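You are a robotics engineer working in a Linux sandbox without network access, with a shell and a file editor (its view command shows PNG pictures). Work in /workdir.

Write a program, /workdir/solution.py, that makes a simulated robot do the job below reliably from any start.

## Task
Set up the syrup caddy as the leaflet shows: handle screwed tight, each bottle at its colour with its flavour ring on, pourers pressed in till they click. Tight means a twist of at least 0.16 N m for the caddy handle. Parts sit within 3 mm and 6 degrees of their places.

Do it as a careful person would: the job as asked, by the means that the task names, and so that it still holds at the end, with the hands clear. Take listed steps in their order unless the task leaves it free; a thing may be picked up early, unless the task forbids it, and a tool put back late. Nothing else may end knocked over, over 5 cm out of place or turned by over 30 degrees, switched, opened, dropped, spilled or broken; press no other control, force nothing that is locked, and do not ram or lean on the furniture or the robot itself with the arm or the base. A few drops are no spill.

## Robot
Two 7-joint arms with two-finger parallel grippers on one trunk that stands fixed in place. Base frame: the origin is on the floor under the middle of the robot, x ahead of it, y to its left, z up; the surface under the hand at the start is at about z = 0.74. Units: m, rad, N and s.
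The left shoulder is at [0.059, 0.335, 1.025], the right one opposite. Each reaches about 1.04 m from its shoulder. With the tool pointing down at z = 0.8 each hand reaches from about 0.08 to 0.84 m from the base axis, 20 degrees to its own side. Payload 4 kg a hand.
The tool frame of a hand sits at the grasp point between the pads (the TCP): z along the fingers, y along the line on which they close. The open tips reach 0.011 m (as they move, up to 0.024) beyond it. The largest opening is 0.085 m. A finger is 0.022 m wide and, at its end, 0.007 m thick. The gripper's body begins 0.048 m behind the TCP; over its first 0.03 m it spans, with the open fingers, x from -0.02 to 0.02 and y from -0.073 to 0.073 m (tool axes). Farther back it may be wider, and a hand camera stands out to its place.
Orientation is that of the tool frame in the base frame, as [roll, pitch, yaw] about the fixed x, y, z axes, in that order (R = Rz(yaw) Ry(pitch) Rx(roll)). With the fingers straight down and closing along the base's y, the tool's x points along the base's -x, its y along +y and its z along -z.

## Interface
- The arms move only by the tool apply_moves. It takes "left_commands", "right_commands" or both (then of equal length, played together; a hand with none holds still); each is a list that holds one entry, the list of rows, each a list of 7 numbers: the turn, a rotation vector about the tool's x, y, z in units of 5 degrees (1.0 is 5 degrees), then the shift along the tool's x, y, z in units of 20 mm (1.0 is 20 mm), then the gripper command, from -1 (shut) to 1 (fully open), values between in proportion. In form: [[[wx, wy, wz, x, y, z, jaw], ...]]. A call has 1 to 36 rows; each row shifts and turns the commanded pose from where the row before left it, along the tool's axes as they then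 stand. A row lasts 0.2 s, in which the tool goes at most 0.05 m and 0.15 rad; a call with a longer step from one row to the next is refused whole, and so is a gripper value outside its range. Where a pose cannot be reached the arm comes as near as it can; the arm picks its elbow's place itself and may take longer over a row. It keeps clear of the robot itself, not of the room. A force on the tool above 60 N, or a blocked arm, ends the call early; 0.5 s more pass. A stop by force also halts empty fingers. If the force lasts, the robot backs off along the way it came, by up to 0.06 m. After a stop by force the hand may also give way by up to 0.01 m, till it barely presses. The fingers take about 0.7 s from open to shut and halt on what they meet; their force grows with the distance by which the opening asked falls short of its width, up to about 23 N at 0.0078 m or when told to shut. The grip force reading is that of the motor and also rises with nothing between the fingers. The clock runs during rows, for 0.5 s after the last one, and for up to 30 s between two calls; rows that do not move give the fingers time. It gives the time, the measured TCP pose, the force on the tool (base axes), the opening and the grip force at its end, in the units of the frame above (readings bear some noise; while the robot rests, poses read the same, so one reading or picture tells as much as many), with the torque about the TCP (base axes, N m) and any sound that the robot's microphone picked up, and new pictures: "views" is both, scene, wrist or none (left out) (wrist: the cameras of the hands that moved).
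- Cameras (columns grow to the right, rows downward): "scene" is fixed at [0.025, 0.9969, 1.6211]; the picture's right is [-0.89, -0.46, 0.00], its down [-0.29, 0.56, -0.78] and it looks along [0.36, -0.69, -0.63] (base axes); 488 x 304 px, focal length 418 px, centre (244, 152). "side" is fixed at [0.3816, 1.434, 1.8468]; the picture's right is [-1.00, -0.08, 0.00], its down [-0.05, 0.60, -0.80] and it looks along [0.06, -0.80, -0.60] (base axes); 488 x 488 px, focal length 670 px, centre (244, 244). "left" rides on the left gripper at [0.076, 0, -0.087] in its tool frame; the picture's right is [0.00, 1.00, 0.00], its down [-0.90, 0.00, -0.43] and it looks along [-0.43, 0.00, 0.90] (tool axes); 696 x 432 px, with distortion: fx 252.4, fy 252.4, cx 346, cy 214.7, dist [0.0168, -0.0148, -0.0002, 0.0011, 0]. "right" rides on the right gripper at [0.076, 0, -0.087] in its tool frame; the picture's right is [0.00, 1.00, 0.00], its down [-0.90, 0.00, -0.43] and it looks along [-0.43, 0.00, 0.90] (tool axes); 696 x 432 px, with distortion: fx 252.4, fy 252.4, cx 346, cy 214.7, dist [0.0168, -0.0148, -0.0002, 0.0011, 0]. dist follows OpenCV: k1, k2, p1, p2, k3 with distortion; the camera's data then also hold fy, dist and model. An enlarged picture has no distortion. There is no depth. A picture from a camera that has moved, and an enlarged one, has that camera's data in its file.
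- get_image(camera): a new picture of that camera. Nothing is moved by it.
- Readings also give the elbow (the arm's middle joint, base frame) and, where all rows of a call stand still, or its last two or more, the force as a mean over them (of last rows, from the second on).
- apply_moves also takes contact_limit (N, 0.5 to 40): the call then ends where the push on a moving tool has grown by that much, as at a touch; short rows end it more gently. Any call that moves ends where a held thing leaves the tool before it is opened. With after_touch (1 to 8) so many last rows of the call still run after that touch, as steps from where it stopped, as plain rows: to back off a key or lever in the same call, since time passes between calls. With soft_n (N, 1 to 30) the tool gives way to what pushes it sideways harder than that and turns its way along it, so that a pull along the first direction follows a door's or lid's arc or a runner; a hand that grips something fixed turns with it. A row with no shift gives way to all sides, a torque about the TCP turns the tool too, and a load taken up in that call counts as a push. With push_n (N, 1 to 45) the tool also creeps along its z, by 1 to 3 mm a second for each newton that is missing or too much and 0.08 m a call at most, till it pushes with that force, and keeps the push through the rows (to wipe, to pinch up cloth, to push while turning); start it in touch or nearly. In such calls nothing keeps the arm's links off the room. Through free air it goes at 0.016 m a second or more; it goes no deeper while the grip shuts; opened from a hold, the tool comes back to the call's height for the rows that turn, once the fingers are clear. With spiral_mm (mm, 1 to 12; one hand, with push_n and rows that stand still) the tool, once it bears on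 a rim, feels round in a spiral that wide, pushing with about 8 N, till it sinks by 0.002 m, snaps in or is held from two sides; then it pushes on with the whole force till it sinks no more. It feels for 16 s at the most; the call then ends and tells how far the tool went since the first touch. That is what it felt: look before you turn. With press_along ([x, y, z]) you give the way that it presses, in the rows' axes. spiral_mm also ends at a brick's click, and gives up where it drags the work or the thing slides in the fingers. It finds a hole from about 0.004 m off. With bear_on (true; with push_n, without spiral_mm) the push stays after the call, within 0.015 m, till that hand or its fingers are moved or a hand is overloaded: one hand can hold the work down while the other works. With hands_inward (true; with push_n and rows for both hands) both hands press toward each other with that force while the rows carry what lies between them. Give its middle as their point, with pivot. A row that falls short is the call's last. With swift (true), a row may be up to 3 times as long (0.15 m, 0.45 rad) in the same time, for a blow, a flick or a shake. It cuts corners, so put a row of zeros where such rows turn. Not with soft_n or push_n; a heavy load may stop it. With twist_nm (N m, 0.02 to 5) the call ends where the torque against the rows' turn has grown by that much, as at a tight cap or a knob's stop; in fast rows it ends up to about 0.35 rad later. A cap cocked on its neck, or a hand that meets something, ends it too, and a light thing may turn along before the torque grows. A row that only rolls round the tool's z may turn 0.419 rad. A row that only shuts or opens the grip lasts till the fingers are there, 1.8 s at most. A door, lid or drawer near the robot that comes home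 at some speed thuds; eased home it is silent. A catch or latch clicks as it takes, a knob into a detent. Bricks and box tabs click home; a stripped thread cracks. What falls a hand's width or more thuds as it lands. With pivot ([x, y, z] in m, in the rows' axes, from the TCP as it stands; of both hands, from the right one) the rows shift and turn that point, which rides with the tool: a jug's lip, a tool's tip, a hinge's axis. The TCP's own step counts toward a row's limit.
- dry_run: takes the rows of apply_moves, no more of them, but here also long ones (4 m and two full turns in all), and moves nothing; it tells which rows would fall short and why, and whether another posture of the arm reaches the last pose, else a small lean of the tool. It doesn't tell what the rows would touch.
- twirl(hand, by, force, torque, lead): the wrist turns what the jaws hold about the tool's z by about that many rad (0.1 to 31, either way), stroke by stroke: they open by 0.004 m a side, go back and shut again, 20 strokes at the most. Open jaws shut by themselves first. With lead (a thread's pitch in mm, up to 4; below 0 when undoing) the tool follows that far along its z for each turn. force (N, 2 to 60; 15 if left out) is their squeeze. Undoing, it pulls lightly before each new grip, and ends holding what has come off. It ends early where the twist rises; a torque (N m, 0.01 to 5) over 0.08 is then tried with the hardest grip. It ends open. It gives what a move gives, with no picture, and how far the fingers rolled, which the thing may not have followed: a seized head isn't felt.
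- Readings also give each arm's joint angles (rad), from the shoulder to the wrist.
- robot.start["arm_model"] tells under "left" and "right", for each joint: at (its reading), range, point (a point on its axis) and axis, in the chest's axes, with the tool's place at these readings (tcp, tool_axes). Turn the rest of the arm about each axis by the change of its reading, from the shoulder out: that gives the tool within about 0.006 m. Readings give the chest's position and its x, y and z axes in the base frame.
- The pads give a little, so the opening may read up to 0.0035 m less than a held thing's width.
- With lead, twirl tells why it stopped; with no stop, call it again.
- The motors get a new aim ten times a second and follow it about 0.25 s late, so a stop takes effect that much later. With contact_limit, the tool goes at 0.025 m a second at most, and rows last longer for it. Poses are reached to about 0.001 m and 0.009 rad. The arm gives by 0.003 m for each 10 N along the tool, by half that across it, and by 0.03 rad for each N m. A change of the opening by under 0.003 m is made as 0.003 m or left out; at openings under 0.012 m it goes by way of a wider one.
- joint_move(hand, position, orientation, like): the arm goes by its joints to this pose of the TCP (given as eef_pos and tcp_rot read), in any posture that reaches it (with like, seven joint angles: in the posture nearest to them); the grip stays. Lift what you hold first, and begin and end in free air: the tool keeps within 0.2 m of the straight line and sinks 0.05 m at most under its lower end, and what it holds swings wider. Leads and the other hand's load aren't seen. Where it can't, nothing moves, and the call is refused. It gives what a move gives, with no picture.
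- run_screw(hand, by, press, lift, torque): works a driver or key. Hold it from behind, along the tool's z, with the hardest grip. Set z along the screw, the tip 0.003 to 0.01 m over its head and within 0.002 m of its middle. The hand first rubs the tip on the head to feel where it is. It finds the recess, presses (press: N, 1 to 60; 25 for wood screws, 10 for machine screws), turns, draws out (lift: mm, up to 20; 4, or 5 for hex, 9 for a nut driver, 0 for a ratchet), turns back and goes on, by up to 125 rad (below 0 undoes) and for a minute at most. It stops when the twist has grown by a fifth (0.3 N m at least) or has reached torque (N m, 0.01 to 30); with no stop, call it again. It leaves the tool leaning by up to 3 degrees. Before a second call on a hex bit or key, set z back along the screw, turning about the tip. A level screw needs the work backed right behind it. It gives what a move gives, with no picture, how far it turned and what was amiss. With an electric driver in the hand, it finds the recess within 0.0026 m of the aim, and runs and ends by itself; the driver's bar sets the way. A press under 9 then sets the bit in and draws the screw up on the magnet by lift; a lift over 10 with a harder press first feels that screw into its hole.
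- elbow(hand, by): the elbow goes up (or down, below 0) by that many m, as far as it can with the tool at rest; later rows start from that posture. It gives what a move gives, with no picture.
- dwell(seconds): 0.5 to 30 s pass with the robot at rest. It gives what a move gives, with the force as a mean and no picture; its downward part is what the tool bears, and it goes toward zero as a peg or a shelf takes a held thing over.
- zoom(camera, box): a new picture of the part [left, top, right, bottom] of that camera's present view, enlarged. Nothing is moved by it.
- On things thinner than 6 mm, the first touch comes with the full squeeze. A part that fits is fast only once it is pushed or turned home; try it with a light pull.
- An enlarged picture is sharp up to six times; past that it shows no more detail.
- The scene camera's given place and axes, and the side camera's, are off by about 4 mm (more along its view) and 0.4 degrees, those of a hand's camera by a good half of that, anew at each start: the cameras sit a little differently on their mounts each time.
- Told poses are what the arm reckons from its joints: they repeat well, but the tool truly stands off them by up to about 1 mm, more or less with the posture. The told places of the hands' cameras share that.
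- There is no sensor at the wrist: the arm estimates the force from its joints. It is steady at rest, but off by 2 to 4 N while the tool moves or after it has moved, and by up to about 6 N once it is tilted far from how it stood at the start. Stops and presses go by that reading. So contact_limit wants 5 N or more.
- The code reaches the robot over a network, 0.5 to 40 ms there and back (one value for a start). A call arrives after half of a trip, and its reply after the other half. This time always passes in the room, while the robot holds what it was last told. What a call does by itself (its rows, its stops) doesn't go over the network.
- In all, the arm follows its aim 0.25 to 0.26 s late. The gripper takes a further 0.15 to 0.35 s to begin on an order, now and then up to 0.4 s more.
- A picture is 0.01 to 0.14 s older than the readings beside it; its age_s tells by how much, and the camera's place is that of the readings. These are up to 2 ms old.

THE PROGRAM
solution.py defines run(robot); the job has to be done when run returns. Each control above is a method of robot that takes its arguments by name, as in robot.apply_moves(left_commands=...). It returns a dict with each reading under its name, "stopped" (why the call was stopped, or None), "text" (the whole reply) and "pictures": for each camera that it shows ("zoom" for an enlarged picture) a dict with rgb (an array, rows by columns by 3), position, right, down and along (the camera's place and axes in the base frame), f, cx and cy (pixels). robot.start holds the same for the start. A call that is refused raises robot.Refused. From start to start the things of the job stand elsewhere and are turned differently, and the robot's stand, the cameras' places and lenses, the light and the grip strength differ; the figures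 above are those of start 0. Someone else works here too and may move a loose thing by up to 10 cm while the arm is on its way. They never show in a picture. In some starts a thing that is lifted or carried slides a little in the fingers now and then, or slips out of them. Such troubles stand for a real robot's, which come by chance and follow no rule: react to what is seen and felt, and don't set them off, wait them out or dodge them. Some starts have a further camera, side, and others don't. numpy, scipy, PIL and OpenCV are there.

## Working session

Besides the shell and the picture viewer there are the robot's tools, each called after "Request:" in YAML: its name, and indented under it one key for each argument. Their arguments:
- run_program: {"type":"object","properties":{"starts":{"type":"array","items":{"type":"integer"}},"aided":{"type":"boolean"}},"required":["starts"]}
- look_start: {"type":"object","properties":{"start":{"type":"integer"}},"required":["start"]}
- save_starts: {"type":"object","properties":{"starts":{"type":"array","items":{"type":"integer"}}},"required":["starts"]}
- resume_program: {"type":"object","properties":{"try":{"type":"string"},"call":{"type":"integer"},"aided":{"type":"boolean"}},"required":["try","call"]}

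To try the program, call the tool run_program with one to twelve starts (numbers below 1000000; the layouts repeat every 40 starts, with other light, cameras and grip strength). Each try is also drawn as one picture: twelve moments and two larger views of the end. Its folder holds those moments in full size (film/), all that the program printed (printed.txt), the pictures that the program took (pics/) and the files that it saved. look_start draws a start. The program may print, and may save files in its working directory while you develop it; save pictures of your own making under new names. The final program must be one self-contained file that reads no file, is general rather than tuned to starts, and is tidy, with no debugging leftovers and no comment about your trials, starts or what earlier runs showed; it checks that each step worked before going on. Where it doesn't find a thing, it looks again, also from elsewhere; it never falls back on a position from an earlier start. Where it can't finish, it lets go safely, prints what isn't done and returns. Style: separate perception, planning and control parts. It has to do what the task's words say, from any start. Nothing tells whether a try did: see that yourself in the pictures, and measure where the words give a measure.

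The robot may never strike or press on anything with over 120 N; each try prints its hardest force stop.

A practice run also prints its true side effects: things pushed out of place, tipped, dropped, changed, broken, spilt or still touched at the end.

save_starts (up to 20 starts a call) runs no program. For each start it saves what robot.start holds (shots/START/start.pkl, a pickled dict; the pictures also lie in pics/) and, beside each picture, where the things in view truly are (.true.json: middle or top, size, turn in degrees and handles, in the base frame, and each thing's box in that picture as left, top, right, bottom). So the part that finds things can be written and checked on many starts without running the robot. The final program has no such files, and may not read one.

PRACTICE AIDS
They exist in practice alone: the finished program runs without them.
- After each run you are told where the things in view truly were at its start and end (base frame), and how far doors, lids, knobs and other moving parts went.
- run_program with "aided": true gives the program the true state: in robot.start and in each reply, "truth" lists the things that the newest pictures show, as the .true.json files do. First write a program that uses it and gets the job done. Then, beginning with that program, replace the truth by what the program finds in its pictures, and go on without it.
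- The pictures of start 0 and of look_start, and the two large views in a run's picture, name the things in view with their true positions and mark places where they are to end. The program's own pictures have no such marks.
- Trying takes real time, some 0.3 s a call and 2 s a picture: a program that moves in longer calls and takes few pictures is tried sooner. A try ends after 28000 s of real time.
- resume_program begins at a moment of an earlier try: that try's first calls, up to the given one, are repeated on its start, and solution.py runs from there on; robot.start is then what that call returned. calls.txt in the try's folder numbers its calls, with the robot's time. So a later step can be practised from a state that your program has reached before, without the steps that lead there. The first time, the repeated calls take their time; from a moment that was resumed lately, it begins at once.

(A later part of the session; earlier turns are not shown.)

Request:
run_program:
  starts: [17,19,6]
  aided: true

```text
start 17: the program did not end by itself; ended at 38 s after 25 calls; force stops 0; side effects: none; picture: runs/013_start17/film.png
truly, at the start (base frame, m): grape syrup bottle middle [0.619, 0.252, 0.809], turned -57.0 degrees; grape flavour ring middle [0.48, -0.236, 0.758], turned -86.0 degrees; mint syrup bottle middle [0.515, 0.392, 0.809], turned -86.0 degrees; mint flavour ring middle [0.538, -0.34, 0.758], turned -86.0 degrees; lemon syrup bottle middle [0.609, 0.365, 0.809], turned -95.0 degrees; lemon flavour ring middle [0.526, -0.178, 0.758], turned -86.0 degrees; cherry syrup bottle middle [0.482, 0.235, 0.809], turned 91.0 degrees; cherry flavour ring middle [0.484, -0.29, 0.758], turned -86.0 degrees; caddy handle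 middle [0.545, 0.305, 0.831], turned -95.0 degrees; pourer middle [0.654, -0.131, 0.776], turned 7.0 degrees; pourer middle [0.669, -0.234, 0.776], turned 140.0 degrees; pourer middle [0.732, -0.323, 0.776], turned 72.0 degrees; pourer middle [0.608, -0.419, 0.776], turned -59.0 degrees; bottle board middle [0.545, 0.305, 0.752], turned -95.0 degrees; syrup caddy middle [0.53, 0.0, 0.762], turned -90.0 degrees; pourer board middle [0.554, -0.258, 0.754], turned -86.0 degrees
truly, at the end (base frame, m): grape syrup bottle middle [0.619, 0.252, 0.809], turned -57.0 degrees; grape flavour ring middle [0.48, -0.236, 0.758], turned -86.0 degrees; mint syrup bottle middle [0.515, 0.392, 0.809], turned -86.0 degrees; mint flavour ring middle [0.538, -0.34, 0.758], turned -86.0 degrees; lemon syrup bottle middle [0.609, 0.365, 0.809], turned -95.0 degrees; lemon flavour ring middle [0.526, -0.178, 0.758], turned -86.0 degrees; cherry syrup bottle middle [0.482, 0.235, 0.809], turned 91.0 degrees; cherry flavour ring middle [0.484, -0.29, 0.758], turned -86.0 degrees; caddy handle middle [0.545, 0.305, 0.831], turned -95.0 degrees; pourer middle [0.654, -0.131, 0.776], turned 7.0 degrees; pourer middle [0.669, -0.234, 0.776], turned 140.0 degrees; pourer middle [0.732, -0.323, 0.776], turned 72.0 degrees; pourer middle [0.608, -0.419, 0.776], turned -59.0 degrees; pourer board middle [0.554, -0.258, 0.754], turned -86.0 degrees; bottle board middle [0.545, 0.305, 0.752], turned -95.0 degrees; cocktail napkin middle [0.355, 0.648, 0.755], its own corners [[0.332, 0.67, 0.744], [0.321, 0.77, 0.741], [0.344, 0.586, 0.773], [0.437, 0.602, 0.74]], 32% lying open

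start 19: the program ran to its end; ended at 3858 s after 1673 calls; force stops 0; side effects: none; picture: runs/013_start19/film.png
truly, at the start (base frame, m): grape syrup bottle middle [0.684, 0.215, 0.798], turned -91.0 degrees; grape flavour ring middle [0.46, -0.131, 0.758], turned 155.0 degrees; mint syrup bottle middle [0.52, 0.422, 0.809], turned 164.0 degrees; mint flavour ring middle [0.55, -0.261, 0.758], turned -84.0 degrees; lemon syrup bottle middle [0.61, 0.427, 0.809], turned -90.0 degrees; lemon flavour ring middle [0.533, -0.1, 0.758], turned -84.0 degrees; cherry syrup bottle middle [0.535, 0.288, 0.809], turned -52.0 degrees; cherry flavour ring middle [0.44, -0.249, 0.747], turned -113.0 degrees; caddy handle middle [0.551, 0.361, 0.831], turned -90.0 degrees; pourer middle [0.61, -0.092, 0.788], turned -84.0 degrees; pourer middle [0.615, -0.145, 0.788], turned -84.0 degrees; pourer middle [0.621, -0.199, 0.788], turned -84.0 degrees; pourer middle [0.61, -0.266, 0.788], turned -34.0 degrees; pourer board middle [0.564, -0.178, 0.754], turned -84.0 degrees; syrup caddy middle [0.53, 0.1, 0.762], turned -90.0 degrees; bottle board middle [0.551, 0.361, 0.752], turned -90.0 degrees
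truly, at the end (base frame, m): grape syrup bottle middle [0.538, 0.218, 0.818], turned -71.0 degrees; grape flavour ring middle [0.538, 0.218, 0.85], turned 176.0 degrees; mint syrup bottle middle [0.538, 0.164, 0.818], turned 105.0 degrees; mint flavour ring middle [0.538, 0.164, 0.85], turned -85.0 degrees; lemon syrup bottle middle [0.539, 0.083, 0.818], turned -164.0 degrees; lemon flavour ring middle [0.539, 0.083, 0.85], turned -83.0 degrees; cherry syrup bottle middle [0.539, 0.026, 0.818], turned -97.0 degrees; cherry flavour ring middle [0.539, 0.026, 0.85], turned -97.0 degrees; caddy handle middle [0.409, 0.121, 0.82], turned 129.0 degrees; pourer middle [0.364, 0.003, 0.755], turned -90.0 degrees; pourer middle [0.538, 0.218, 0.895], turned -88.0 degrees; pourer middle [0.539, 0.026, 0.895], turned -90.0 degrees; pourer middle [0.538, 0.164, 0.895], turned -89.0 degrees; pourer board middle [0.459, -0.288, 0.754], turned -95.0 degrees; bottle board middle [0.551, 0.361, 0.752], turned -90.0 degrees; syrup caddy middle [0.532, 0.123, 0.762], turned -90.0 degrees
caddy handle: the handle would not go in
caddy handle: the hand was held up on its way
caddy handle: the handle would not go in
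caddy handle: the handle would not go in
caddy handle: the handle would not go in
lemon pourer: the hand was held up on its way
lemon pourer: joint_move was refused: it found no way there; nothing moved
lemon pourer: joint_move was refused: it found no way there; nothing moved
lemon pourer: the place of the pourer 3 was not seen
lemon pourer: the place of the pourer 3 was not seen
lemon pourer: joint_move was refused: it found no way there; nothing moved
grape pourer: the place of the pourer 2 was not seen
grape pourer: the place of the pourer 2 was not seen
grape pourer: the place of the pourer 2 was not seen
grape pourer: the place of the pourer 2 was not seen
Not done: caddy handle, lemon pourer

start 6: the program ran to its end; ended at 2474 s after 1113 calls; force stops 0; side effects: none; picture: runs/013_start6/film.png
truly, at the start (base frame, m): grape syrup bottle middle [0.667, 0.227, 0.809], turned -84.0 degrees; grape flavour ring middle [0.476, -0.291, 0.747], turned 115.0 degrees; mint syrup bottle middle [0.51, 0.296, 0.809], turned -56.0 degrees; mint flavour ring middle [0.603, -0.412, 0.758], turned -90.0 degrees; lemon syrup bottle middle [0.663, 0.317, 0.809], turned -89.0 degrees; lemon flavour ring middle [0.604, -0.25, 0.758], turned -90.0 degrees; cherry syrup bottle middle [0.521, 0.187, 0.809], turned -175.0 degrees; cherry flavour ring middle [0.584, -0.324, 0.758], turned -102.0 degrees; caddy handle middle [0.607, 0.25, 0.831], turned -89.0 degrees; pourer middle [0.681, -0.251, 0.788], turned -90.0 degrees; pourer middle [0.681, -0.305, 0.788], turned -90.0 degrees; pourer middle [0.705, -0.351, 0.787], turned 8.0 degrees; pourer middle [0.621, -0.474, 0.776], turned -22.0 degrees; syrup caddy middle [0.58, -0.05, 0.762],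 turned -90.0 degrees; bottle board middle [0.607, 0.25, 0.752], turned -89.0 degrees; syrup caddy leaflet middle [0.842, -0.063, 0.873], turned -90.0 degrees
truly, at the end (base frame, m): grape syrup bottle middle [0.439, 0.07, 0.798], turned -17.0 degrees; grape flavour ring middle [0.476, -0.291, 0.747], turned 115.0 degrees; mint syrup bottle middle [0.433, -0.044, 0.798], turned 150.0 degrees; mint flavour ring middle [0.603, -0.412, 0.758], turned -90.0 degrees; lemon syrup bottle middle [0.472, -0.138, 0.798], turned -76.0 degrees; lemon flavour ring middle [0.604, -0.25, 0.758], turned -90.0 degrees; cherry syrup bottle middle [0.377, -0.226, 0.798], turned 151.0 degrees; cherry flavour ring middle [0.584, -0.324, 0.758], turned -102.0 degrees; caddy handle middle [0.589, -0.015, 0.789], turned -179.0 degrees; pourer middle [0.681, -0.251, 0.788], turned -90.0 degrees; pourer middle [0.681, -0.305, 0.788], turned -90.0 degrees; pourer middle [0.705, -0.351, 0.787], turned 8.0 degrees; pourer middle [0.621, -0.474, 0.776], turned -22.0 degrees; cocktail napkin middle [0.405, 0.598, 0.755], its own corners [[0.382, 0.62, 0.744], [0.371, 0.72, 0.741], [0.394, 0.536, 0.773], [0.487, 0.552, 0.74]], 32% lying open; pourer board middle [0.626, -0.332, 0.754], turned -90.0 degrees; bottle board middle [0.607, 0.25, 0.752], turned -89.0 degrees
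caddy handle: no grasp was found for the handle
caddy handle: no grasp was found for the handle
caddy handle: no grasp was found for the handle
caddy handle: no grasp was found for the handle
caddy handle: no grasp was found for the handle
caddy handle: no grasp was found for the handle
mint bottle: the hand was held up on its way
mint bottle: the mint bottle would not go in
mint bottle: the mint bottle is no longer where it was
mint bottle: the mint bottle would not go in
mint bottle: the mint bottle is no longer where it was
mint bottle: the hand was held up on its way
lemon bottle: the hand was held up on its way
lemon bottle: the hand was held up on its way
lemon bottle: the hand was held up on its way
lemon bottle: the lemon bottle is no longer where it was
lemon bottle: the lemon bottle is no longer where it was
lemon bottle: the hand was held up on its way
grape bottle: the hand was held up on its way
grape bottle: the grape bottle would not go in
grape bottle: the grape bottle is no longer where it was
grape bottle: the grape bottle is no longer where it was
grape bottle: the grape bottle is no longer where it was
grape bottle: the hand was held up on its way
cherry bottle: the place of the cherry bottle was not seen
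cherry bottle: the place of the cherry bottle was not seen
cherry bottle: the cherry bottle is no longer where it was
cherry bottle: the cherry bottle is no longer where it was
cherry bottle: the cherry bottle is no longer where it was
cherry bottle: the place of the cherry bottle was not seen
Not done: caddy handle, mint bottle, lemon bottle, grape bottle, cherry bottle, mint ring, lemon ring, grape ring, cherry ring, mint pourer, lemon pourer, grape pourer, cherry pourer
```

```bash
cd /workdir; cat runs/013_start17/printed.txt | tail; tail -5 runs/013_start17/log.txt | cut -c1-250; echo; head -110 runs/013_start19/log.txt | cut -c1-210
```

```text
  38.1 #25    = _leads handle 0.61 [0.545 0.306 0.893] t0 ; 0.28 [ 0.519 -0.012  0.762] t89 ; 0.24 [0.49  0.033 0.894] t1 ; 0.19 [0.477 0.21  0.884] t2 (2.5s)
  38.1 #25    = _leads grape ring 0.59 [ 0.474 -0.237  0.759] t2 ; 0.30 [0.498 0.095 0.757] t86 ; 0.30 [0.619 0.25  0.761] t88 (1.1s)
  38.1 #25    = _leads mint ring 0.68 [ 0.532 -0.341  0.76 ] t1 ; 0.34 [0.518 0.407 0.757] t31 (1.1s)
  38.1 #25    = _leads lemon ring 0.64 [ 0.52  -0.179  0.76 ] t3 ; 0.45 [ 0.496 -0.039  0.758] t97 ; 0.40 [0.373 0.588 0.755] t27 ; 0.36 [0.613 0.373 0.761] t87 (1.2s)
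  38.1 #25    = _leads cherry ring 0.61 [ 0.478 -0.291  0.762] t19 ; 0.36 [0.482 0.234 0.761] t94 ; 0.36 [ 0.495 -0.096  0.76 ] t97 (1.3s)

   1.3 #2    = calibrate [-0.4 -0.6 -1.9] 
   2.1 #4    = calibrate [-0.4 -2.1 -1.9] 
   2.1 #4    > take_stock 
   2.1 #4     > _survey 
   8.5 #5      POSTURE [-0.1132  0.0052 -0.1214 -0.0042  0.0071  0.0023 -0.013 ]
  39.8 #14     POSTURE [-0.1136  0.0029 -0.1189 -0.0018  0.0051 -0.0017 -0.009 ]
  51.3 #22    = _survey 8 
  51.3 #22    = followed caddy/lab m0.65 [0.5294 0.1006 0.762 ] t0 h0 ERR[-0.6  0.6 -0. ] t0 y0 d[ 1.1  0.3 -0.1] 
  51.3 #22    = _leads handle 0.58 [0.551 0.361 0.895] t0 ; 0.21 [0.526 0.108 0.76 ] t83 ; 0.18 [0.552 0.095 0.761] t88 (43.3s)
  51.3 #22    = _leads grape ring 0.68 [ 0.46  -0.13   0.757] t2 ; 0.31 [0.684 0.216 0.76 ] t83 (1.2s)
  51.3 #22    = _leads mint ring 0.73 [ 0.551 -0.26   0.757] t2 ; 0.33 [0.498 0.143 0.761] t96 ; 0.32 [0.522 0.428 0.76 ] t89 (1.3s)
  51.3 #22    = _leads lemon ring 0.77 [ 0.533 -0.098  0.759] t3 ; 0.57 [0.498 0.058 0.758] t104 ; 0.41 [0.426 0.675 0.759] t94 ; 0.32 [0.61  0.427 0.763] t88 (1.3s)
  51.3 #22    = _leads cherry ring 0.74 [ 0.441 -0.248  0.747] t3 ; 0.36 [0.499 0.001 0.756] t87 ; 0.32 [0.535 0.285 0.762] t91 (1.3s)
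  51.3 #22    = _leads grape bottle 0.41 [0.683 0.216 0.79 ] t0 ; 0.22 [ 0.46  -0.127  0.788] t2 ; 0.18 [0.51  0.195 0.764] t95 (2.1s)
  51.3 #22    = _leads mint bottle 0.35 [0.519 0.421 0.801] t0 ; 0.25 [0.798 0.02  0.801] t89 ; 0.21 [ 0.551 -0.262  0.786] t3 ; 0.16 [0.509 0.141 0.764] t99 (2.3s)
  51.3 #22    = _leads lemon bottle 0.40 [0.609 0.426 0.801] t0 ; 0.36 [0.429 0.686 0.762] t92 ; 0.25 [ 0.533 -0.096  0.787] t1 ; 0.21 [0.509 0.059 0.763] t102 (2.1s)
  51.3 #22    = _leads cherry bottle 0.40 [0.535 0.288 0.801] t0 ; 0.23 [0.791 0.104 0.8  ] t88 ; 0.19 [ 0.442 -0.241  0.762] t89 ; 0.17 [0.511 0.007 0.765] t88 (2.2s)
  51.3 #22    = _leads pourer 1 0.52 [ 0.621 -0.197  0.773] t1 ; 0.52 [ 0.615 -0.144  0.773] t0 ; 0.48 [ 0.609 -0.09   0.773] t0 ; 0.35 [ 0.612 -0.265  0.768] t3 ; 0.33 [0.459 0.706 0.756] t92 ; 0.31 [ 0.546 -0
  53.8 #24    = route 2 legs 
  70.5 #28    = followed bottle/gra m0.48 [0.6833 0.2151 0.7997] t0 h-4 ERR[-0.7  0.1  1.7] t0 y-1 d[ 0.5 -0.8 -0.1] 
  70.5 #28    = find_at bottle/gra m0.48 [0.6834 0.215  0.7994] t0 h-0 ERR[-0.6  0.   1.4] t0 y-1 
  70.5 #28    = inspect grape bottle bottle/gra m0.48 [0.6839 0.2149 0.7983] t0 h-0 ERR[-0.1 -0.1  0.3] t0 y-1 
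  70.5 #28    = route 2 legs 
  96.2 #33    = followed bottle/min m0.51 [0.5191 0.422  0.8103] t0 h-12 ERR[-0.9 -0.   1.3] t0 y254 d[-0.2  1.1 -0.4] 
  96.2 #33    = find_at bottle/min m0.51 [0.5192 0.422  0.8101] t0 h0 ERR[-0.8 -0.   1.1] t0 y254 
  96.2 #33    = inspect mint bottle bottle/min m0.51 [0.5194 0.4219 0.8093] t0 h-12 ERR[-0.6 -0.1  0.3] t0 y254 
 122.0 #37    = followed bottle/lem m0.46 [0.6095 0.4267 0.8109] t0 h-1 ERR[-0.5 -0.3  1.9] t0 y0 d[0.3 0.7 0.2] 
 122.0 #37    = find_at bottle/lem m0.46 [0.6096 0.4267 0.8106] t0 h-5 ERR[-0.4 -0.3  1.6] t0 y0 
 122.0 #37    = inspect lemon bottle bottle/lem m0.46 [0.6101 0.4265 0.8093] t0 h-5 ERR[ 0.1 -0.5  0.3] t0 y0 
 122.0 #37    = route 2 legs 
 144.9 #42    = followed bottle/che m0.45 [0.5343 0.288  0.81  ] t0 h-3 ERR[-0.7  0.   1. ] t0 y38 d[-0.4 -0.3 -1.3] 
 144.9 #42    = find_at bottle/che m0.45 [0.5345 0.288  0.8097] t0 h-3 ERR[-0.5  0.   0.7] t0 y38 
 144.9 #42    = inspect cherry bottle bottle/che m0.45 [0.5347 0.2879 0.8092] t0 h-3 ERR[-0.3 -0.1  0.2] t0 y38 
 160.9 #46    = followed pourer/bla m0.61 [ 0.6195 -0.1987  0.7901] t1 h-5 ERR[-1.5  0.3  2.1] t0 y6 d[-2.1 -1.3  3.3] 
 160.9 #46    = find_at pourer/bla m0.61 [ 0.6193 -0.1987  0.7903] t1 h-2 ERR[-1.7  0.3  2.3] t0 y6 
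 160.9 #46    = inspect pourer 1 pourer/bla m0.61 [ 0.6196 -0.1993  0.7879] t0 h7 ERR[-1.4 -0.3 -0.1] t0 y6 (1.2s)
 179.5 #50    = followed pourer/bla m0.60 [ 0.6146 -0.1463  0.7895] t1 h-1 ERR[-0.4 -1.3  1.5] t0 y6 d[-0.9 -2.6  2.3] 
 179.5 #50    = find_at pourer/bla m0.60 [ 0.6146 -0.1463  0.7895] t1 h-1 ERR[-0.4 -1.3  1.5] t0 y6 
 179.5 #50    = inspect pourer 2 pourer/bla m0.60 [ 0.6151 -0.1464  0.7879] t0 h5 ERR[ 0.1 -1.4 -0.1] t0 y6 
 188.0 #54    = followed pourer/bla m0.55 [ 0.6089 -0.0926  0.7892] t1 h-2 ERR[-1.1 -0.6  1.2] t0 y6 d[-0.7 -2.5  2.1] 
 188.0 #54    = find_at pourer/bla m0.55 [ 0.6088 -0.0926  0.7893] t1 h-0 ERR[-1.2 -0.6  1.3] t0 y6 
 188.0 #54    = inspect pourer 3 pourer/bla m0.57 [ 0.6094 -0.0927  0.7879] t0 h5 ERR[-0.6 -0.7 -0.1] t0 y6 
 199.8 #58    = followed pourer/bla m0.37 [ 0.6125 -0.264   0.7823] t5 h-1 ERR[ 2.5  2.  -5.7] t2 y56 d[1.3 1.7 0.5] 
 199.8 #58    = find_at pourer/bla m0.48 [ 0.6083 -0.2659  0.7895] t2 h4 ERR[-1.7  0.1  1.5] t2 y56 
 199.8 #58    = inspect pourer 4 pourer/bla m0.49 [ 0.6083 -0.2665  0.7877] t0 h22 ERR[-1.7 -0.5 -0.3] t2 y56 (1.1s)
 199.8 #58   = take_stock ['grape', 'mint', 'lemon', 'cherry']
    caddy caddy/lab m0.65 [0.5294 0.1006 0.762 ] t0 h0 ERR[-0.6  0.6 -0. ] t0 y0
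    bottle board board/woo m0.55 [0.551  0.3604 0.7394] t0 h-0
    pourer board board/woo m0.37 [ 0.5636 -0.1773  0.7392] t0 h6
    leaflet leaflet/whi m0.67 [0.764  0.1275 0.7399] t0 h3
    handle handle/bro m0.58 [0.5513 0.3606 0.8319] t0 h-0 ERR[ 0.3 -0.4  0.9] t0 y0
    grape ring ring/gra m0.68 [ 0.4605 -0.1299  0.7574] t2 h2 ERR[ 0.5  1.1 -0.6] t0 y245
    mint ring ring/min m0.73 [ 0.5509 -0.2596  0.7572] t2 h8 ERR[ 0.9  1.4 -0.8] t0 y6
    lemon ring ring/lem m0.77 [ 0.5331 -0.0984  0.7587] t3 h6 ERR[0.1 1.6 0.7] t0 y6
    cherry ring ring/che m0.74 [ 0.4407 -0.2479  0.7469] t3 h1 ERR[ 0.7  1.1 -0.1] t0 y-23
    grape bottle bottle/gra m0.48 [0.6839 0.2149 0.7983] t0 h-0 ERR[-0.1 -0.1  0.3] t0 y-1
    mint bottle bottle/min m0.51 [0.5194 0.4219 0.8093] t0 h-12 ERR[-0.6 -0.1  0.3] t0 y254
    lemon bottle bottle/lem m0.46 [0.6101 0.4265 0.8093] t0 h-5 ERR[ 0.1 -0.5  0.3] t0 y0
    cherry bottle bottle/che m0.45 [0.5347 0.2879 0.8092] t0 h-3 ERR[-0.3 -0.1  0.2] t0 y38
    pourer 1 pourer/bla m0.61 [ 0.6196 -0.1993  0.7879] t0 h7 ERR[-1.4 -0.3 -0.1] t0 y6
    pourer 2 pourer/bla m0.60 [ 0.6151 -0.1464  0.7879] t0 h5 ERR[ 0.1 -1.4 -0.1] t0 y6
    pourer 3 pourer/bla m0.57 [ 0.6094 -0.0927  0.7879] t0 h5 ERR[-0.6 -0.7 -0.1] t0 y6
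    pourer 4 pourer/bla m0.49 [ 0.6083 -0.2665  0.7877] t0 h22 ERR[-1.7 -0.5 -0.3] t2 y56 (74.8s)
 199.8 #58   > _advance =================== handle None
 217.7 #62    = followed handle/bro m0.64 [0.5504 0.3609 0.8324] t0 h-7 ERR[-0.6 -0.1  1.4] t0 y0 d[-1.1  0.1  0.5] 
 217.7 #62    = inspect handle handle/bro m0.64 [0.551  0.361  0.8314] t0 h-7 ERR[0.  0.  0.4] t0 y0 
 217.7 #62    = transfer left h0.143 at [0.551 0.361 0.906] lean 0 cam+0.0 out [0.   0.   0.05] -> caddy [0.536 0.101 0.76 ] 
 217.7 #62    > pick handle
 232.6 #65     . apply l {'contact_limit': 9} [0.5511 0.361  0.9489] F [-0.4, -0.9, 0.6] Tz 0.18 w 0.0432 
 232.6 #66     = followed handle/bro m0.51 [0.5519 0.363  0.8314] t0 h-7 ERR[0.9 2.  0.4] t0 y0 d[0.7 1.9 0. ] 
 236.2 #68     . apply l {'contact_limit': 7} [0.5512 0.3626 0.9064] F [0.4, -0.1, 1.0] Tz 0.24 w 0.0432 
 237.1 #69     . apply l {'contact_limit': 7} [0.5513 0.3626 0.9066] F [0.2, -0.1, 0.9] Tz 0.23 w 0.0432 
 238.0 #70     . apply l {'contact_limit': 7} [0.5518 0.3635 0.9056] F [0.6, 0.1, 0.2] Tz 0.08 w 0.0432 
 238.8 #71     . apply l {'contact_limit': 7} [0.552  0.3626 0.9067] F [0.4, 0.3, 0.3] Tz -0.02 w 0.0432 
 242.0 #73    > put 
 242.0 #73     = placing left h0.143 at [0.536 0.1   0.915] lean 0 cam+0.0 out [0.    0.    0.054] 
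 242.0 #73     = route 2 legs 
 247.2 #76     = fit_held handle/bro m0.47 [0.5362 0.1003 0.8935] t0 h-10 ERR[ 0.2  2.3 -0.5] t0 y-3 d[0.2 0.6 0.3] 0.1deg 
 247.2 #76     = followed caddy/lab m0.77 [0.53  0.102 0.762] t0 h0 ERR[-0.  2.  0.] t0 y0 d[0.6 1.4 0. ] 
 249.5 #77     . apply l {'contact_limit': 9} [0.5366 0.102  0.9414] F [-1.9, -0.8, -1.1] Tz 0.16 w 0.0307 
 249.5 #78     = fit_held handle/bro m0.49 [0.5369 0.1029 0.8662] t0 h-10 ERR[0.9 1.9 0.2] t0 y-3 d[-0.4 -0.6 -0.5] 0.2deg 
 249.5 #78     = followed caddy/lab m0.65 [0.5302 0.1023 0.7621] t0 h0 ERR[0.2 2.3 0.1] t0 y0 d[0.2 0.3 0. ] 
 251.4 #79     . apply l {'contact_limit': 7} [0.5376 0.1013 0.9329] F [-0.8, -1.6, -0.8] Tz 0.14 w 0.0307 
 252.3 #80     . apply l {'contact_limit': 7} [0.5374 0.1023 0.9318] F [-0.7, -1.0, -0.5] Tz 0.12 w 0.0307 
 253.2 #81     . apply l {'contact_limit': 7} [0.5374 0.101  0.9324] F [-0.5, -1.1, -0.2] Tz 0.07 w 0.0307 
 254.1 #82     . apply l {'contact_limit': 7} [0.5375 0.1023 0.9323] F [-0.1, -1.6, -0.7] Tz 0.1 w 0.0307 
 256.9 #83     . apply l {'contact_limit': 7} [0.5369 0.1017 0.9199] F [-1.3, -1.0, 0.8] Tz 0.0 w 0.0307 stopped in row 10 (left hand): touch
 258.4 #84     . apply l {'contact_limit': 7} [0.537  0.1017 0.9199] F [-1.7, -1.2, 1.0] Tz 0.01 w 0.0307 stopped in row 4 (left hand): touch
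 258.4 #84     = _lower 4.6 mm 
 260.0 #86     = fit_held handle/bro m0.48 [0.5371 0.1019 0.8663] t1 h-10 ERR[0.1 1.9 0.3] t1 y-3 d[ 0.3 -0.1  0.2] 0.1deg 
 260.0 #86     = followed caddy/lab m0.64 [0.5276 0.1022 0.7621] t0 h-1 ERR[-0.4  2.2  0.1] t0 y-1 d[-2.6 -0.2  0. ] 
 261.7 #87     . apply l {'contact_limit': 7} [0.5351 0.1014 0.9321] F [-0.9, -2.1, -0.1] Tz 0.04 w 0.0307 
 262.6 #88     . apply l {'contact_limit': 7} [0.5342 0.1011 0.9327] F [-1.3, -1.3, -0.3] Tz 0.07 w 0.0307 
 263.5 #89     . apply l {'contact_limit': 7} [0.5348 0.1019 0.9323] F [-0.6, -0.6, -0.5] Tz 0.17 w 0.0307 
 264.4 #90     . apply l {'contact_limit': 7} [0.5351 0.1011 0.9323] F [-0.8, -1.3, -0.9] Tz 0.2 w 0.0307 
 267.1 #91     . apply l {'contact_limit': 7} [0.5346 0.1014 0.9197] F [-0.4, -0.8, 1.2] Tz 0.12 w 0.0307 stopped in row 10 (left hand): touch
 268.7 #92     . apply l {'contact_limit': 7} [0.5346 0.1014 0.9197] F [-1.1, -0.7, 1.5] Tz 0.16 w 0.0307 stopped in row 5 (left hand): touch
 268.7 #92     = _lower 4.2 mm 
 271.3 #94   > _advance =================== handle None
 288.1 #99    = followed handle/bro m0.69 [0.5333 0.0995 0.8456] t0 h-12 ERR[-0.7 -0.5  1.6] t0 y-3 d[-1.7 -2.4  1.3] 
 288.1 #99    = inspect handle handle/bro m0.69 [0.5333 0.0995 0.8456] t0 h-12 ERR[-0.7 -0.5  1.6] t0 y-3 
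 288.1 #99    = transfer left h0.143 at [0.533 0.1   0.92 ] lean 0 cam-0.0 out [0.   0.   0.05] -> caddy [0.535 0.102 0.76 ] 
 288.1 #99    > pick handle
 304.9 #102    . apply l {'contact_limit': 9} [0.5326 0.0997 0.9623] F [-0.6, -0.9, 0.1] Tz 0.12 w 0.0432 
 304.9 #103    = followed handle/bro m0.49 [0.5341 0.1003 0.8456] t0 h-12 ERR[0.1 0.3 1.6] t0 y-3 d[0.7 0.6 0. ] 
 308.8 #105    . apply l {'contact_limit': 7} [0.5334 0.1007 0.9206] F [0.3, -1.5, -0.6] Tz 0.18 w 0.0428 
 312.3 #107   > put 
 312.3 #107    = placing left h0.143 at [0.535 0.102 0.915] lean 0 cam+0.0 out [0.    0.    0.054] 
 313.4 #109    = fit_held handle/bro m0.46 [0.5412 0.1082 0.8776] t1 h-11 ERR[  7.2   5.2 -15.4] t1 y-2 d[-8.2  0.1 16.4] 0.9deg 
 313.4 #109    = followed caddy/lab m0.80 [0.5262 0.1021 0.7622] t0 h-1 ERR[0.2 0.1 0.2] t0 y-1 d[-1.3 -0.   0.1] 
```

```bash
cd /workdir; nproc; python3 -c "
import os,numpy as np; print(os.cpu_count(), np.__version__)
try:
    import threadpoolctl; print(threadpoolctl.threadpool_info())
except Exception as e: print(e)
import cv2; print(cv2.getNumThreads(), cv2.__version__)"; free -g | head -2; cat /sys/fs/cgroup/memory.max /sys/fs/cgroup/cpu.max; tail -1 runs/013_start19/log.txt runs/013_start6/log.txt; tail -n 2 runs/013_start17/calls.txt; ls runs/013_start17;  awk '/=== bottle mint/{f=1} f' runs/013_start19/log.txt | grep -v "F \[.*[0-9] $" | head -75 | cut -c1-180
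```

```text
2
2 2.3.5
No module named 'threadpoolctl'
2 4.12.0
               total        used        free      shared  buff/cache   available
Mem:               3           0           3           0           0           3
24 38.1 s joint_move
25 38.2 s zoom
calls.txt
film
film.png
fits
log.txt
pics
printed.txt
solution.py
1395.6 #674  > _advance =================== bottle mint
1409.8 #678   = followed bottle/min m0.49 [0.5194 0.422  0.8105] t0 h-14 ERR[-0.6  0.   1.5] t0 y254 d[-0.   0.1  1.2] 
1409.8 #678   = find_at bottle/min m0.49 [0.5194 0.4221 0.8104] t0 h-2 ERR[-0.6  0.1  1.4] t0 y254 
1409.8 #678   = inspect mint bottle bottle/min m0.49 [0.5193 0.4215 0.8091] t0 h-14 ERR[-0.7 -0.5  0.1] t0 y254 
1409.8 #678   = transfer left h0.104 at [0.519 0.422 0.868] lean 0 cam+0.0 out [0.    0.    0.045] -> caddy [0.537 0.161 0.759] 
1409.8 #678   > pick mint bottle
1422.5 #682    = followed bottle/min m0.35 [0.5192 0.4253 0.8091] t0 h-14 ERR[-0.8  3.3  0.1] t0 y254 d[-0.1  3.7 -0. ] 
1429.8 #687   > put 
1429.8 #687    = placing left h0.104 at [0.538 0.162 0.877] lean 1 cam+0.0 out [0.    0.    0.046] 
1429.8 #687    = route 2 legs 
1434.7 #690    = fit_held bottle/min m0.41 [0.5368 0.1611 0.8627] t1 h-71 ERR[ 0.8  1.1 -0.3] t1 y198 d[1.3 0.5 0.7] 0.3deg 
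1434.7 #690    = followed caddy/lab m0.69 [0.5319 0.1241 0.7616] t0 h0 ERR[ 0.9  1.1 -0.4] t0 y0 d[ 1.7  2.8 -0. ] 
1436.4 #692    = fit_held bottle/min m0.42 [0.539  0.1648 0.8542] t0 h-71 ERR[ 1.   1.8 -0.8] t0 y198 d[-0.4  0.   0.2] 0.1deg 
1436.4 #692    = followed caddy/lab m0.70 [0.5318 0.1243 0.7616] t0 h0 ERR[ 0.8  1.3 -0.4] t0 y0 d[-0.1  0.2  0.1] 
1445.0 #697    . apply l {'contact_limit': 7} [0.5401 0.1657 0.8775] F [-1.9, -1.1, -2.4] Tz 0.18 w 0.0248 stopped in row 18 (left hand): touch
1445.0 #697    = _lower 0.0 mm 
1447.7 #699  > _advance =================== bottle mint
1463.5 #704   = followed bottle/min m0.53 [0.5372 0.1622 0.8193] t0 h-68 ERR[ 0.2 -0.8  1.3] t0 y198 d[-1.5 -2.2  1.9] 
1463.5 #704   = find_at bottle/min m0.34 [0.5422 0.1664 0.8096] t88 h32 ERR[ 5.2  3.4 -8.4] t0 y198 
1463.5 #704   = inspect mint bottle bottle/min m0.53 [0.5372 0.1622 0.8193] t0 h-68 ERR[ 0.2 -0.8  1.3] t0 y198 (1.1s)
1463.5 #704  > _advance =================== bottle lemon
1491.7 #708   = followed bottle/lem m0.51 [0.6095 0.4267 0.8106] t0 h-7 ERR[-0.5 -0.3  1.6] t0 y0 d[-0.5  0.1  1.3] 
1491.7 #708   = find_at bottle/lem m0.51 [0.6097 0.4267 0.8103] t0 h-4 ERR[-0.3 -0.3  1.3] t0 y0 
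1491.7 #708   = inspect lemon bottle bottle/lem m0.51 [0.6097 0.4263 0.8092] t0 h-7 ERR[-0.3 -0.7  0.2] t0 y0 (1.1s)
1491.7 #708   = transfer left h0.104 at [0.61  0.426 0.869] lean 0 cam+0.0 out [0.    0.    0.045] -> caddy [0.539 0.084 0.76 ] 
1491.7 #708   > pick lemon bottle
1505.1 #712    = followed bottle/lem m0.36 [0.6089 0.4297 0.8092] t0 h-7 ERR[-1.1  2.7  0.2] t0 y0 d[-0.8  3.4  0. ] 
1512.4 #716   > put 
1512.4 #716    = placing left h0.104 at [0.539 0.085 0.877] lean 1 cam+0.0 out [0.    0.    0.046] 
1512.4 #716    = route 3 legs 
1521.2 #720    = fit_held bottle/lem m0.47 [0.5384 0.0841 0.8632] t1 h-79 ERR[ 1.4  1.1 -0.8] t1 y-73 d[1.3 0.9 0.2] 0.4deg 
1521.2 #720    = followed caddy/lab m0.66 [0.5319 0.124  0.7618] t0 h0 ERR[ 0.9  1.  -0.2] t0 y0 d[ 0.1 -0.3  0.1] 
1523.0 #722    = fit_held bottle/lem m0.48 [0.5392 0.0847 0.8564] t0 h-80 ERR[ 1.2  0.7 -0.6] t0 y-73 d[ 0.   0.3 -0.1] 0.1deg 
1523.0 #722    = followed caddy/lab m0.68 [0.5316 0.1241 0.7618] t0 h0 ERR[ 0.6  1.1 -0.2] t0 y0 d[-0.2  0.1  0.1] 
1533.5 #727    . apply l {'contact_limit': 7} [0.5403 0.0847 0.8777] F [-1.1, -0.6, -1.8] Tz 0.21 w 0.0248 stopped in row 18 (left hand): touch
1533.5 #727    = _lower 0.0 mm 
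1536.6 #729  > _advance =================== bottle lemon
1553.7 #734   = followed bottle/lem m0.50 [0.5383 0.0825 0.8191] t0 h-81 ERR[ 0.3 -0.5  1.1] t0 y-73 d[-1.2 -1.8  1.1] 
1553.7 #734   = find_at bottle/lem m0.31 [0.5375 0.0824 0.7811] t179 h171 ERR[ -0.5  -0.6 -36.9] t0 y-73 
1553.7 #734   = inspect lemon bottle bottle/lem m0.50 [0.5383 0.0825 0.8191] t0 h-81 ERR[ 0.3 -0.5  1.1] t0 y-73 
1553.7 #734  > _advance =================== bottle grape
1580.9 #738   = followed bottle/gra m0.49 [0.6841 0.2149 0.7996] t0 h1 ERR[ 0.1 -0.1  1.6] t0 y-1 d[ 0.2 -0.1  1.3] 
1580.9 #738   = find_at bottle/gra m0.48 [0.6843 0.2148 0.7991] t0 h-1 ERR[ 0.3 -0.2  1.1] t0 y-1 
1580.9 #738   = inspect grape bottle bottle/gra m0.49 [0.6847 0.2148 0.7983] t0 h1 ERR[ 0.7 -0.2  0.3] t0 y-1 
1580.9 #738   = transfer left h0.104 at [0.685 0.215 0.858] lean 0 cam-0.0 out [0.    0.    0.045] -> caddy [0.538 0.22  0.759] 
1580.9 #738   > pick grape bottle
1598.5 #742    = followed bottle/gra m0.31 [0.6855 0.2159 0.7983] t0 h1 ERR[1.5 0.9 0.3] t0 y-1 d[ 0.9  1.1 -0. ] 
1610.1 #751   > put 
1610.1 #751    = placing left h0.104 at [0.538 0.221 0.877] lean 1 cam+0.0 out [0.023 0.    0.088] 
1612.9 #753    = fit_held bottle/gra m0.41 [0.5608 0.22   0.9053] t1 h10 ERR[0.8 1.  0.3] t1 y9 d[0.  0.3 0.3] 0.1deg 
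1612.9 #753    = followed caddy/lab m0.59 [0.5318 0.1236 0.762 ] t0 h0 ERR[ 0.8  0.6 -0. ] t0 y0 d[ 0.1 -0.4  0.1] 
1616.7 #755    = fit_held bottle/gra m0.40 [0.5387 0.2208 0.8545] t0 h11 ERR[ 0.7  0.8 -0.5] t0 y9 d[-0.1  0.3  0.2] 0.1deg 
1616.7 #755    = followed caddy/lab m0.67 [0.5318 0.1242 0.762 ] t0 h0 ERR[ 0.8  1.2 -0. ] t0 y0 d[0.1 0.6 0. ] 
1626.2 #760    . apply l {'contact_limit': 7} [0.5384 0.2203 0.878 ] F [-0.4, -0.3, -2.8] Tz 0.15 w 0.0245 stopped in row 19 (left hand): touch
1626.2 #760    = _lower 0.0 mm 
1629.1 #762  > _advance =================== bottle grape
1644.5 #767   = followed bottle/gra m0.46 [0.5371 0.2186 0.8191] t0 h9 ERR[ 0.1 -0.4  1.1] t0 y9 d[-1.2 -1.9  1.6] 
1644.5 #767   = find_at bottle/gra m0.29 [0.5429 0.2217 0.8079] t91 h31 ERR[  5.9   2.7 -10.1] t0 y9 
1644.5 #767   = inspect grape bottle bottle/gra m0.46 [0.5371 0.2186 0.8191] t0 h9 ERR[ 0.1 -0.4  1.1] t0 y9 (1.1s)
1644.5 #767  > _advance =================== bottle cherry
1669.2 #771   = followed bottle/che m0.49 [0.5349 0.2882 0.8101] t0 h-3 ERR[-0.1  0.2  1.1] t0 y38 d[0.2 0.3 0.9] 
1669.2 #771   = find_at bottle/che m0.49 [0.5349 0.2882 0.8101] t0 h-1 ERR[-0.1  0.2  1.1] t0 y38 
1669.2 #771   = inspect cherry bottle bottle/che m0.49 [0.5352 0.2882 0.8093] t0 h-2 ERR[0.2 0.2 0.3] t0 y38 (1.0s)
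1669.2 #771   = transfer left h0.104 at [0.535 0.288 0.869] lean 0 cam+0.0 out [0.    0.    0.045] -> caddy [0.54  0.028 0.76 ] 
1669.2 #771   > pick cherry bottle
1683.2 #775    = followed bottle/che m0.35 [0.5353 0.2905 0.8093] t0 h-2 ERR[0.3 2.5 0.3] t0 y38 d[0.1 2.3 0. ] 
1691.8 #781   > put 
1691.8 #781    = placing left h0.104 at [0.541 0.029 0.878] lean 1 cam+0.0 out [ 0.    -0.012  0.063] 
1691.8 #781    = route 3 legs 
1698.5 #785    = fit_held bottle/che m0.36 [0.5398 0.016  0.8816] t0 h-49 ERR[ 0.8  1.  -0.4] t0 y-10 d[ 0.3 -0.9 -0.1] 0.3deg 
1698.5 #785    = followed caddy/lab m0.62 [0.5318 0.1229 0.7622] t0 h0 ERR[ 0.8 -0.1  0.2] t0 y0 d[-0.1 -1.4  0.2] 
1701.4 #787    = fit_held bottle/che m0.45 [0.5385 0.0274 0.8559] t1 h-49 ERR[ 0.5  0.4 -0.1] t1 y-10 d[0.7 0.6 0.2] 0.2deg 
1701.4 #787    = followed caddy/lab m0.63 [0.5317 0.1235 0.7623] t0 h0 ERR[0.7 0.5 0.3] t0 y0 d[-0.1  0.6  0.1] 
1710.8 #792    . apply l {'contact_limit': 7} [0.5408 0.0287 0.8781] F [-0.8, -1.1, -1.9] Tz 0.36 w 0.0245 stopped in row 18 (left hand): touch
1710.8 #792    = _lower -0.4 mm cat: /sys/fs/cgroup/memory.max: No such file or directory
cat: /sys/fs/cgroup/cpu.max: No such file or directory
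tail: option used in invalid context -- 1
```

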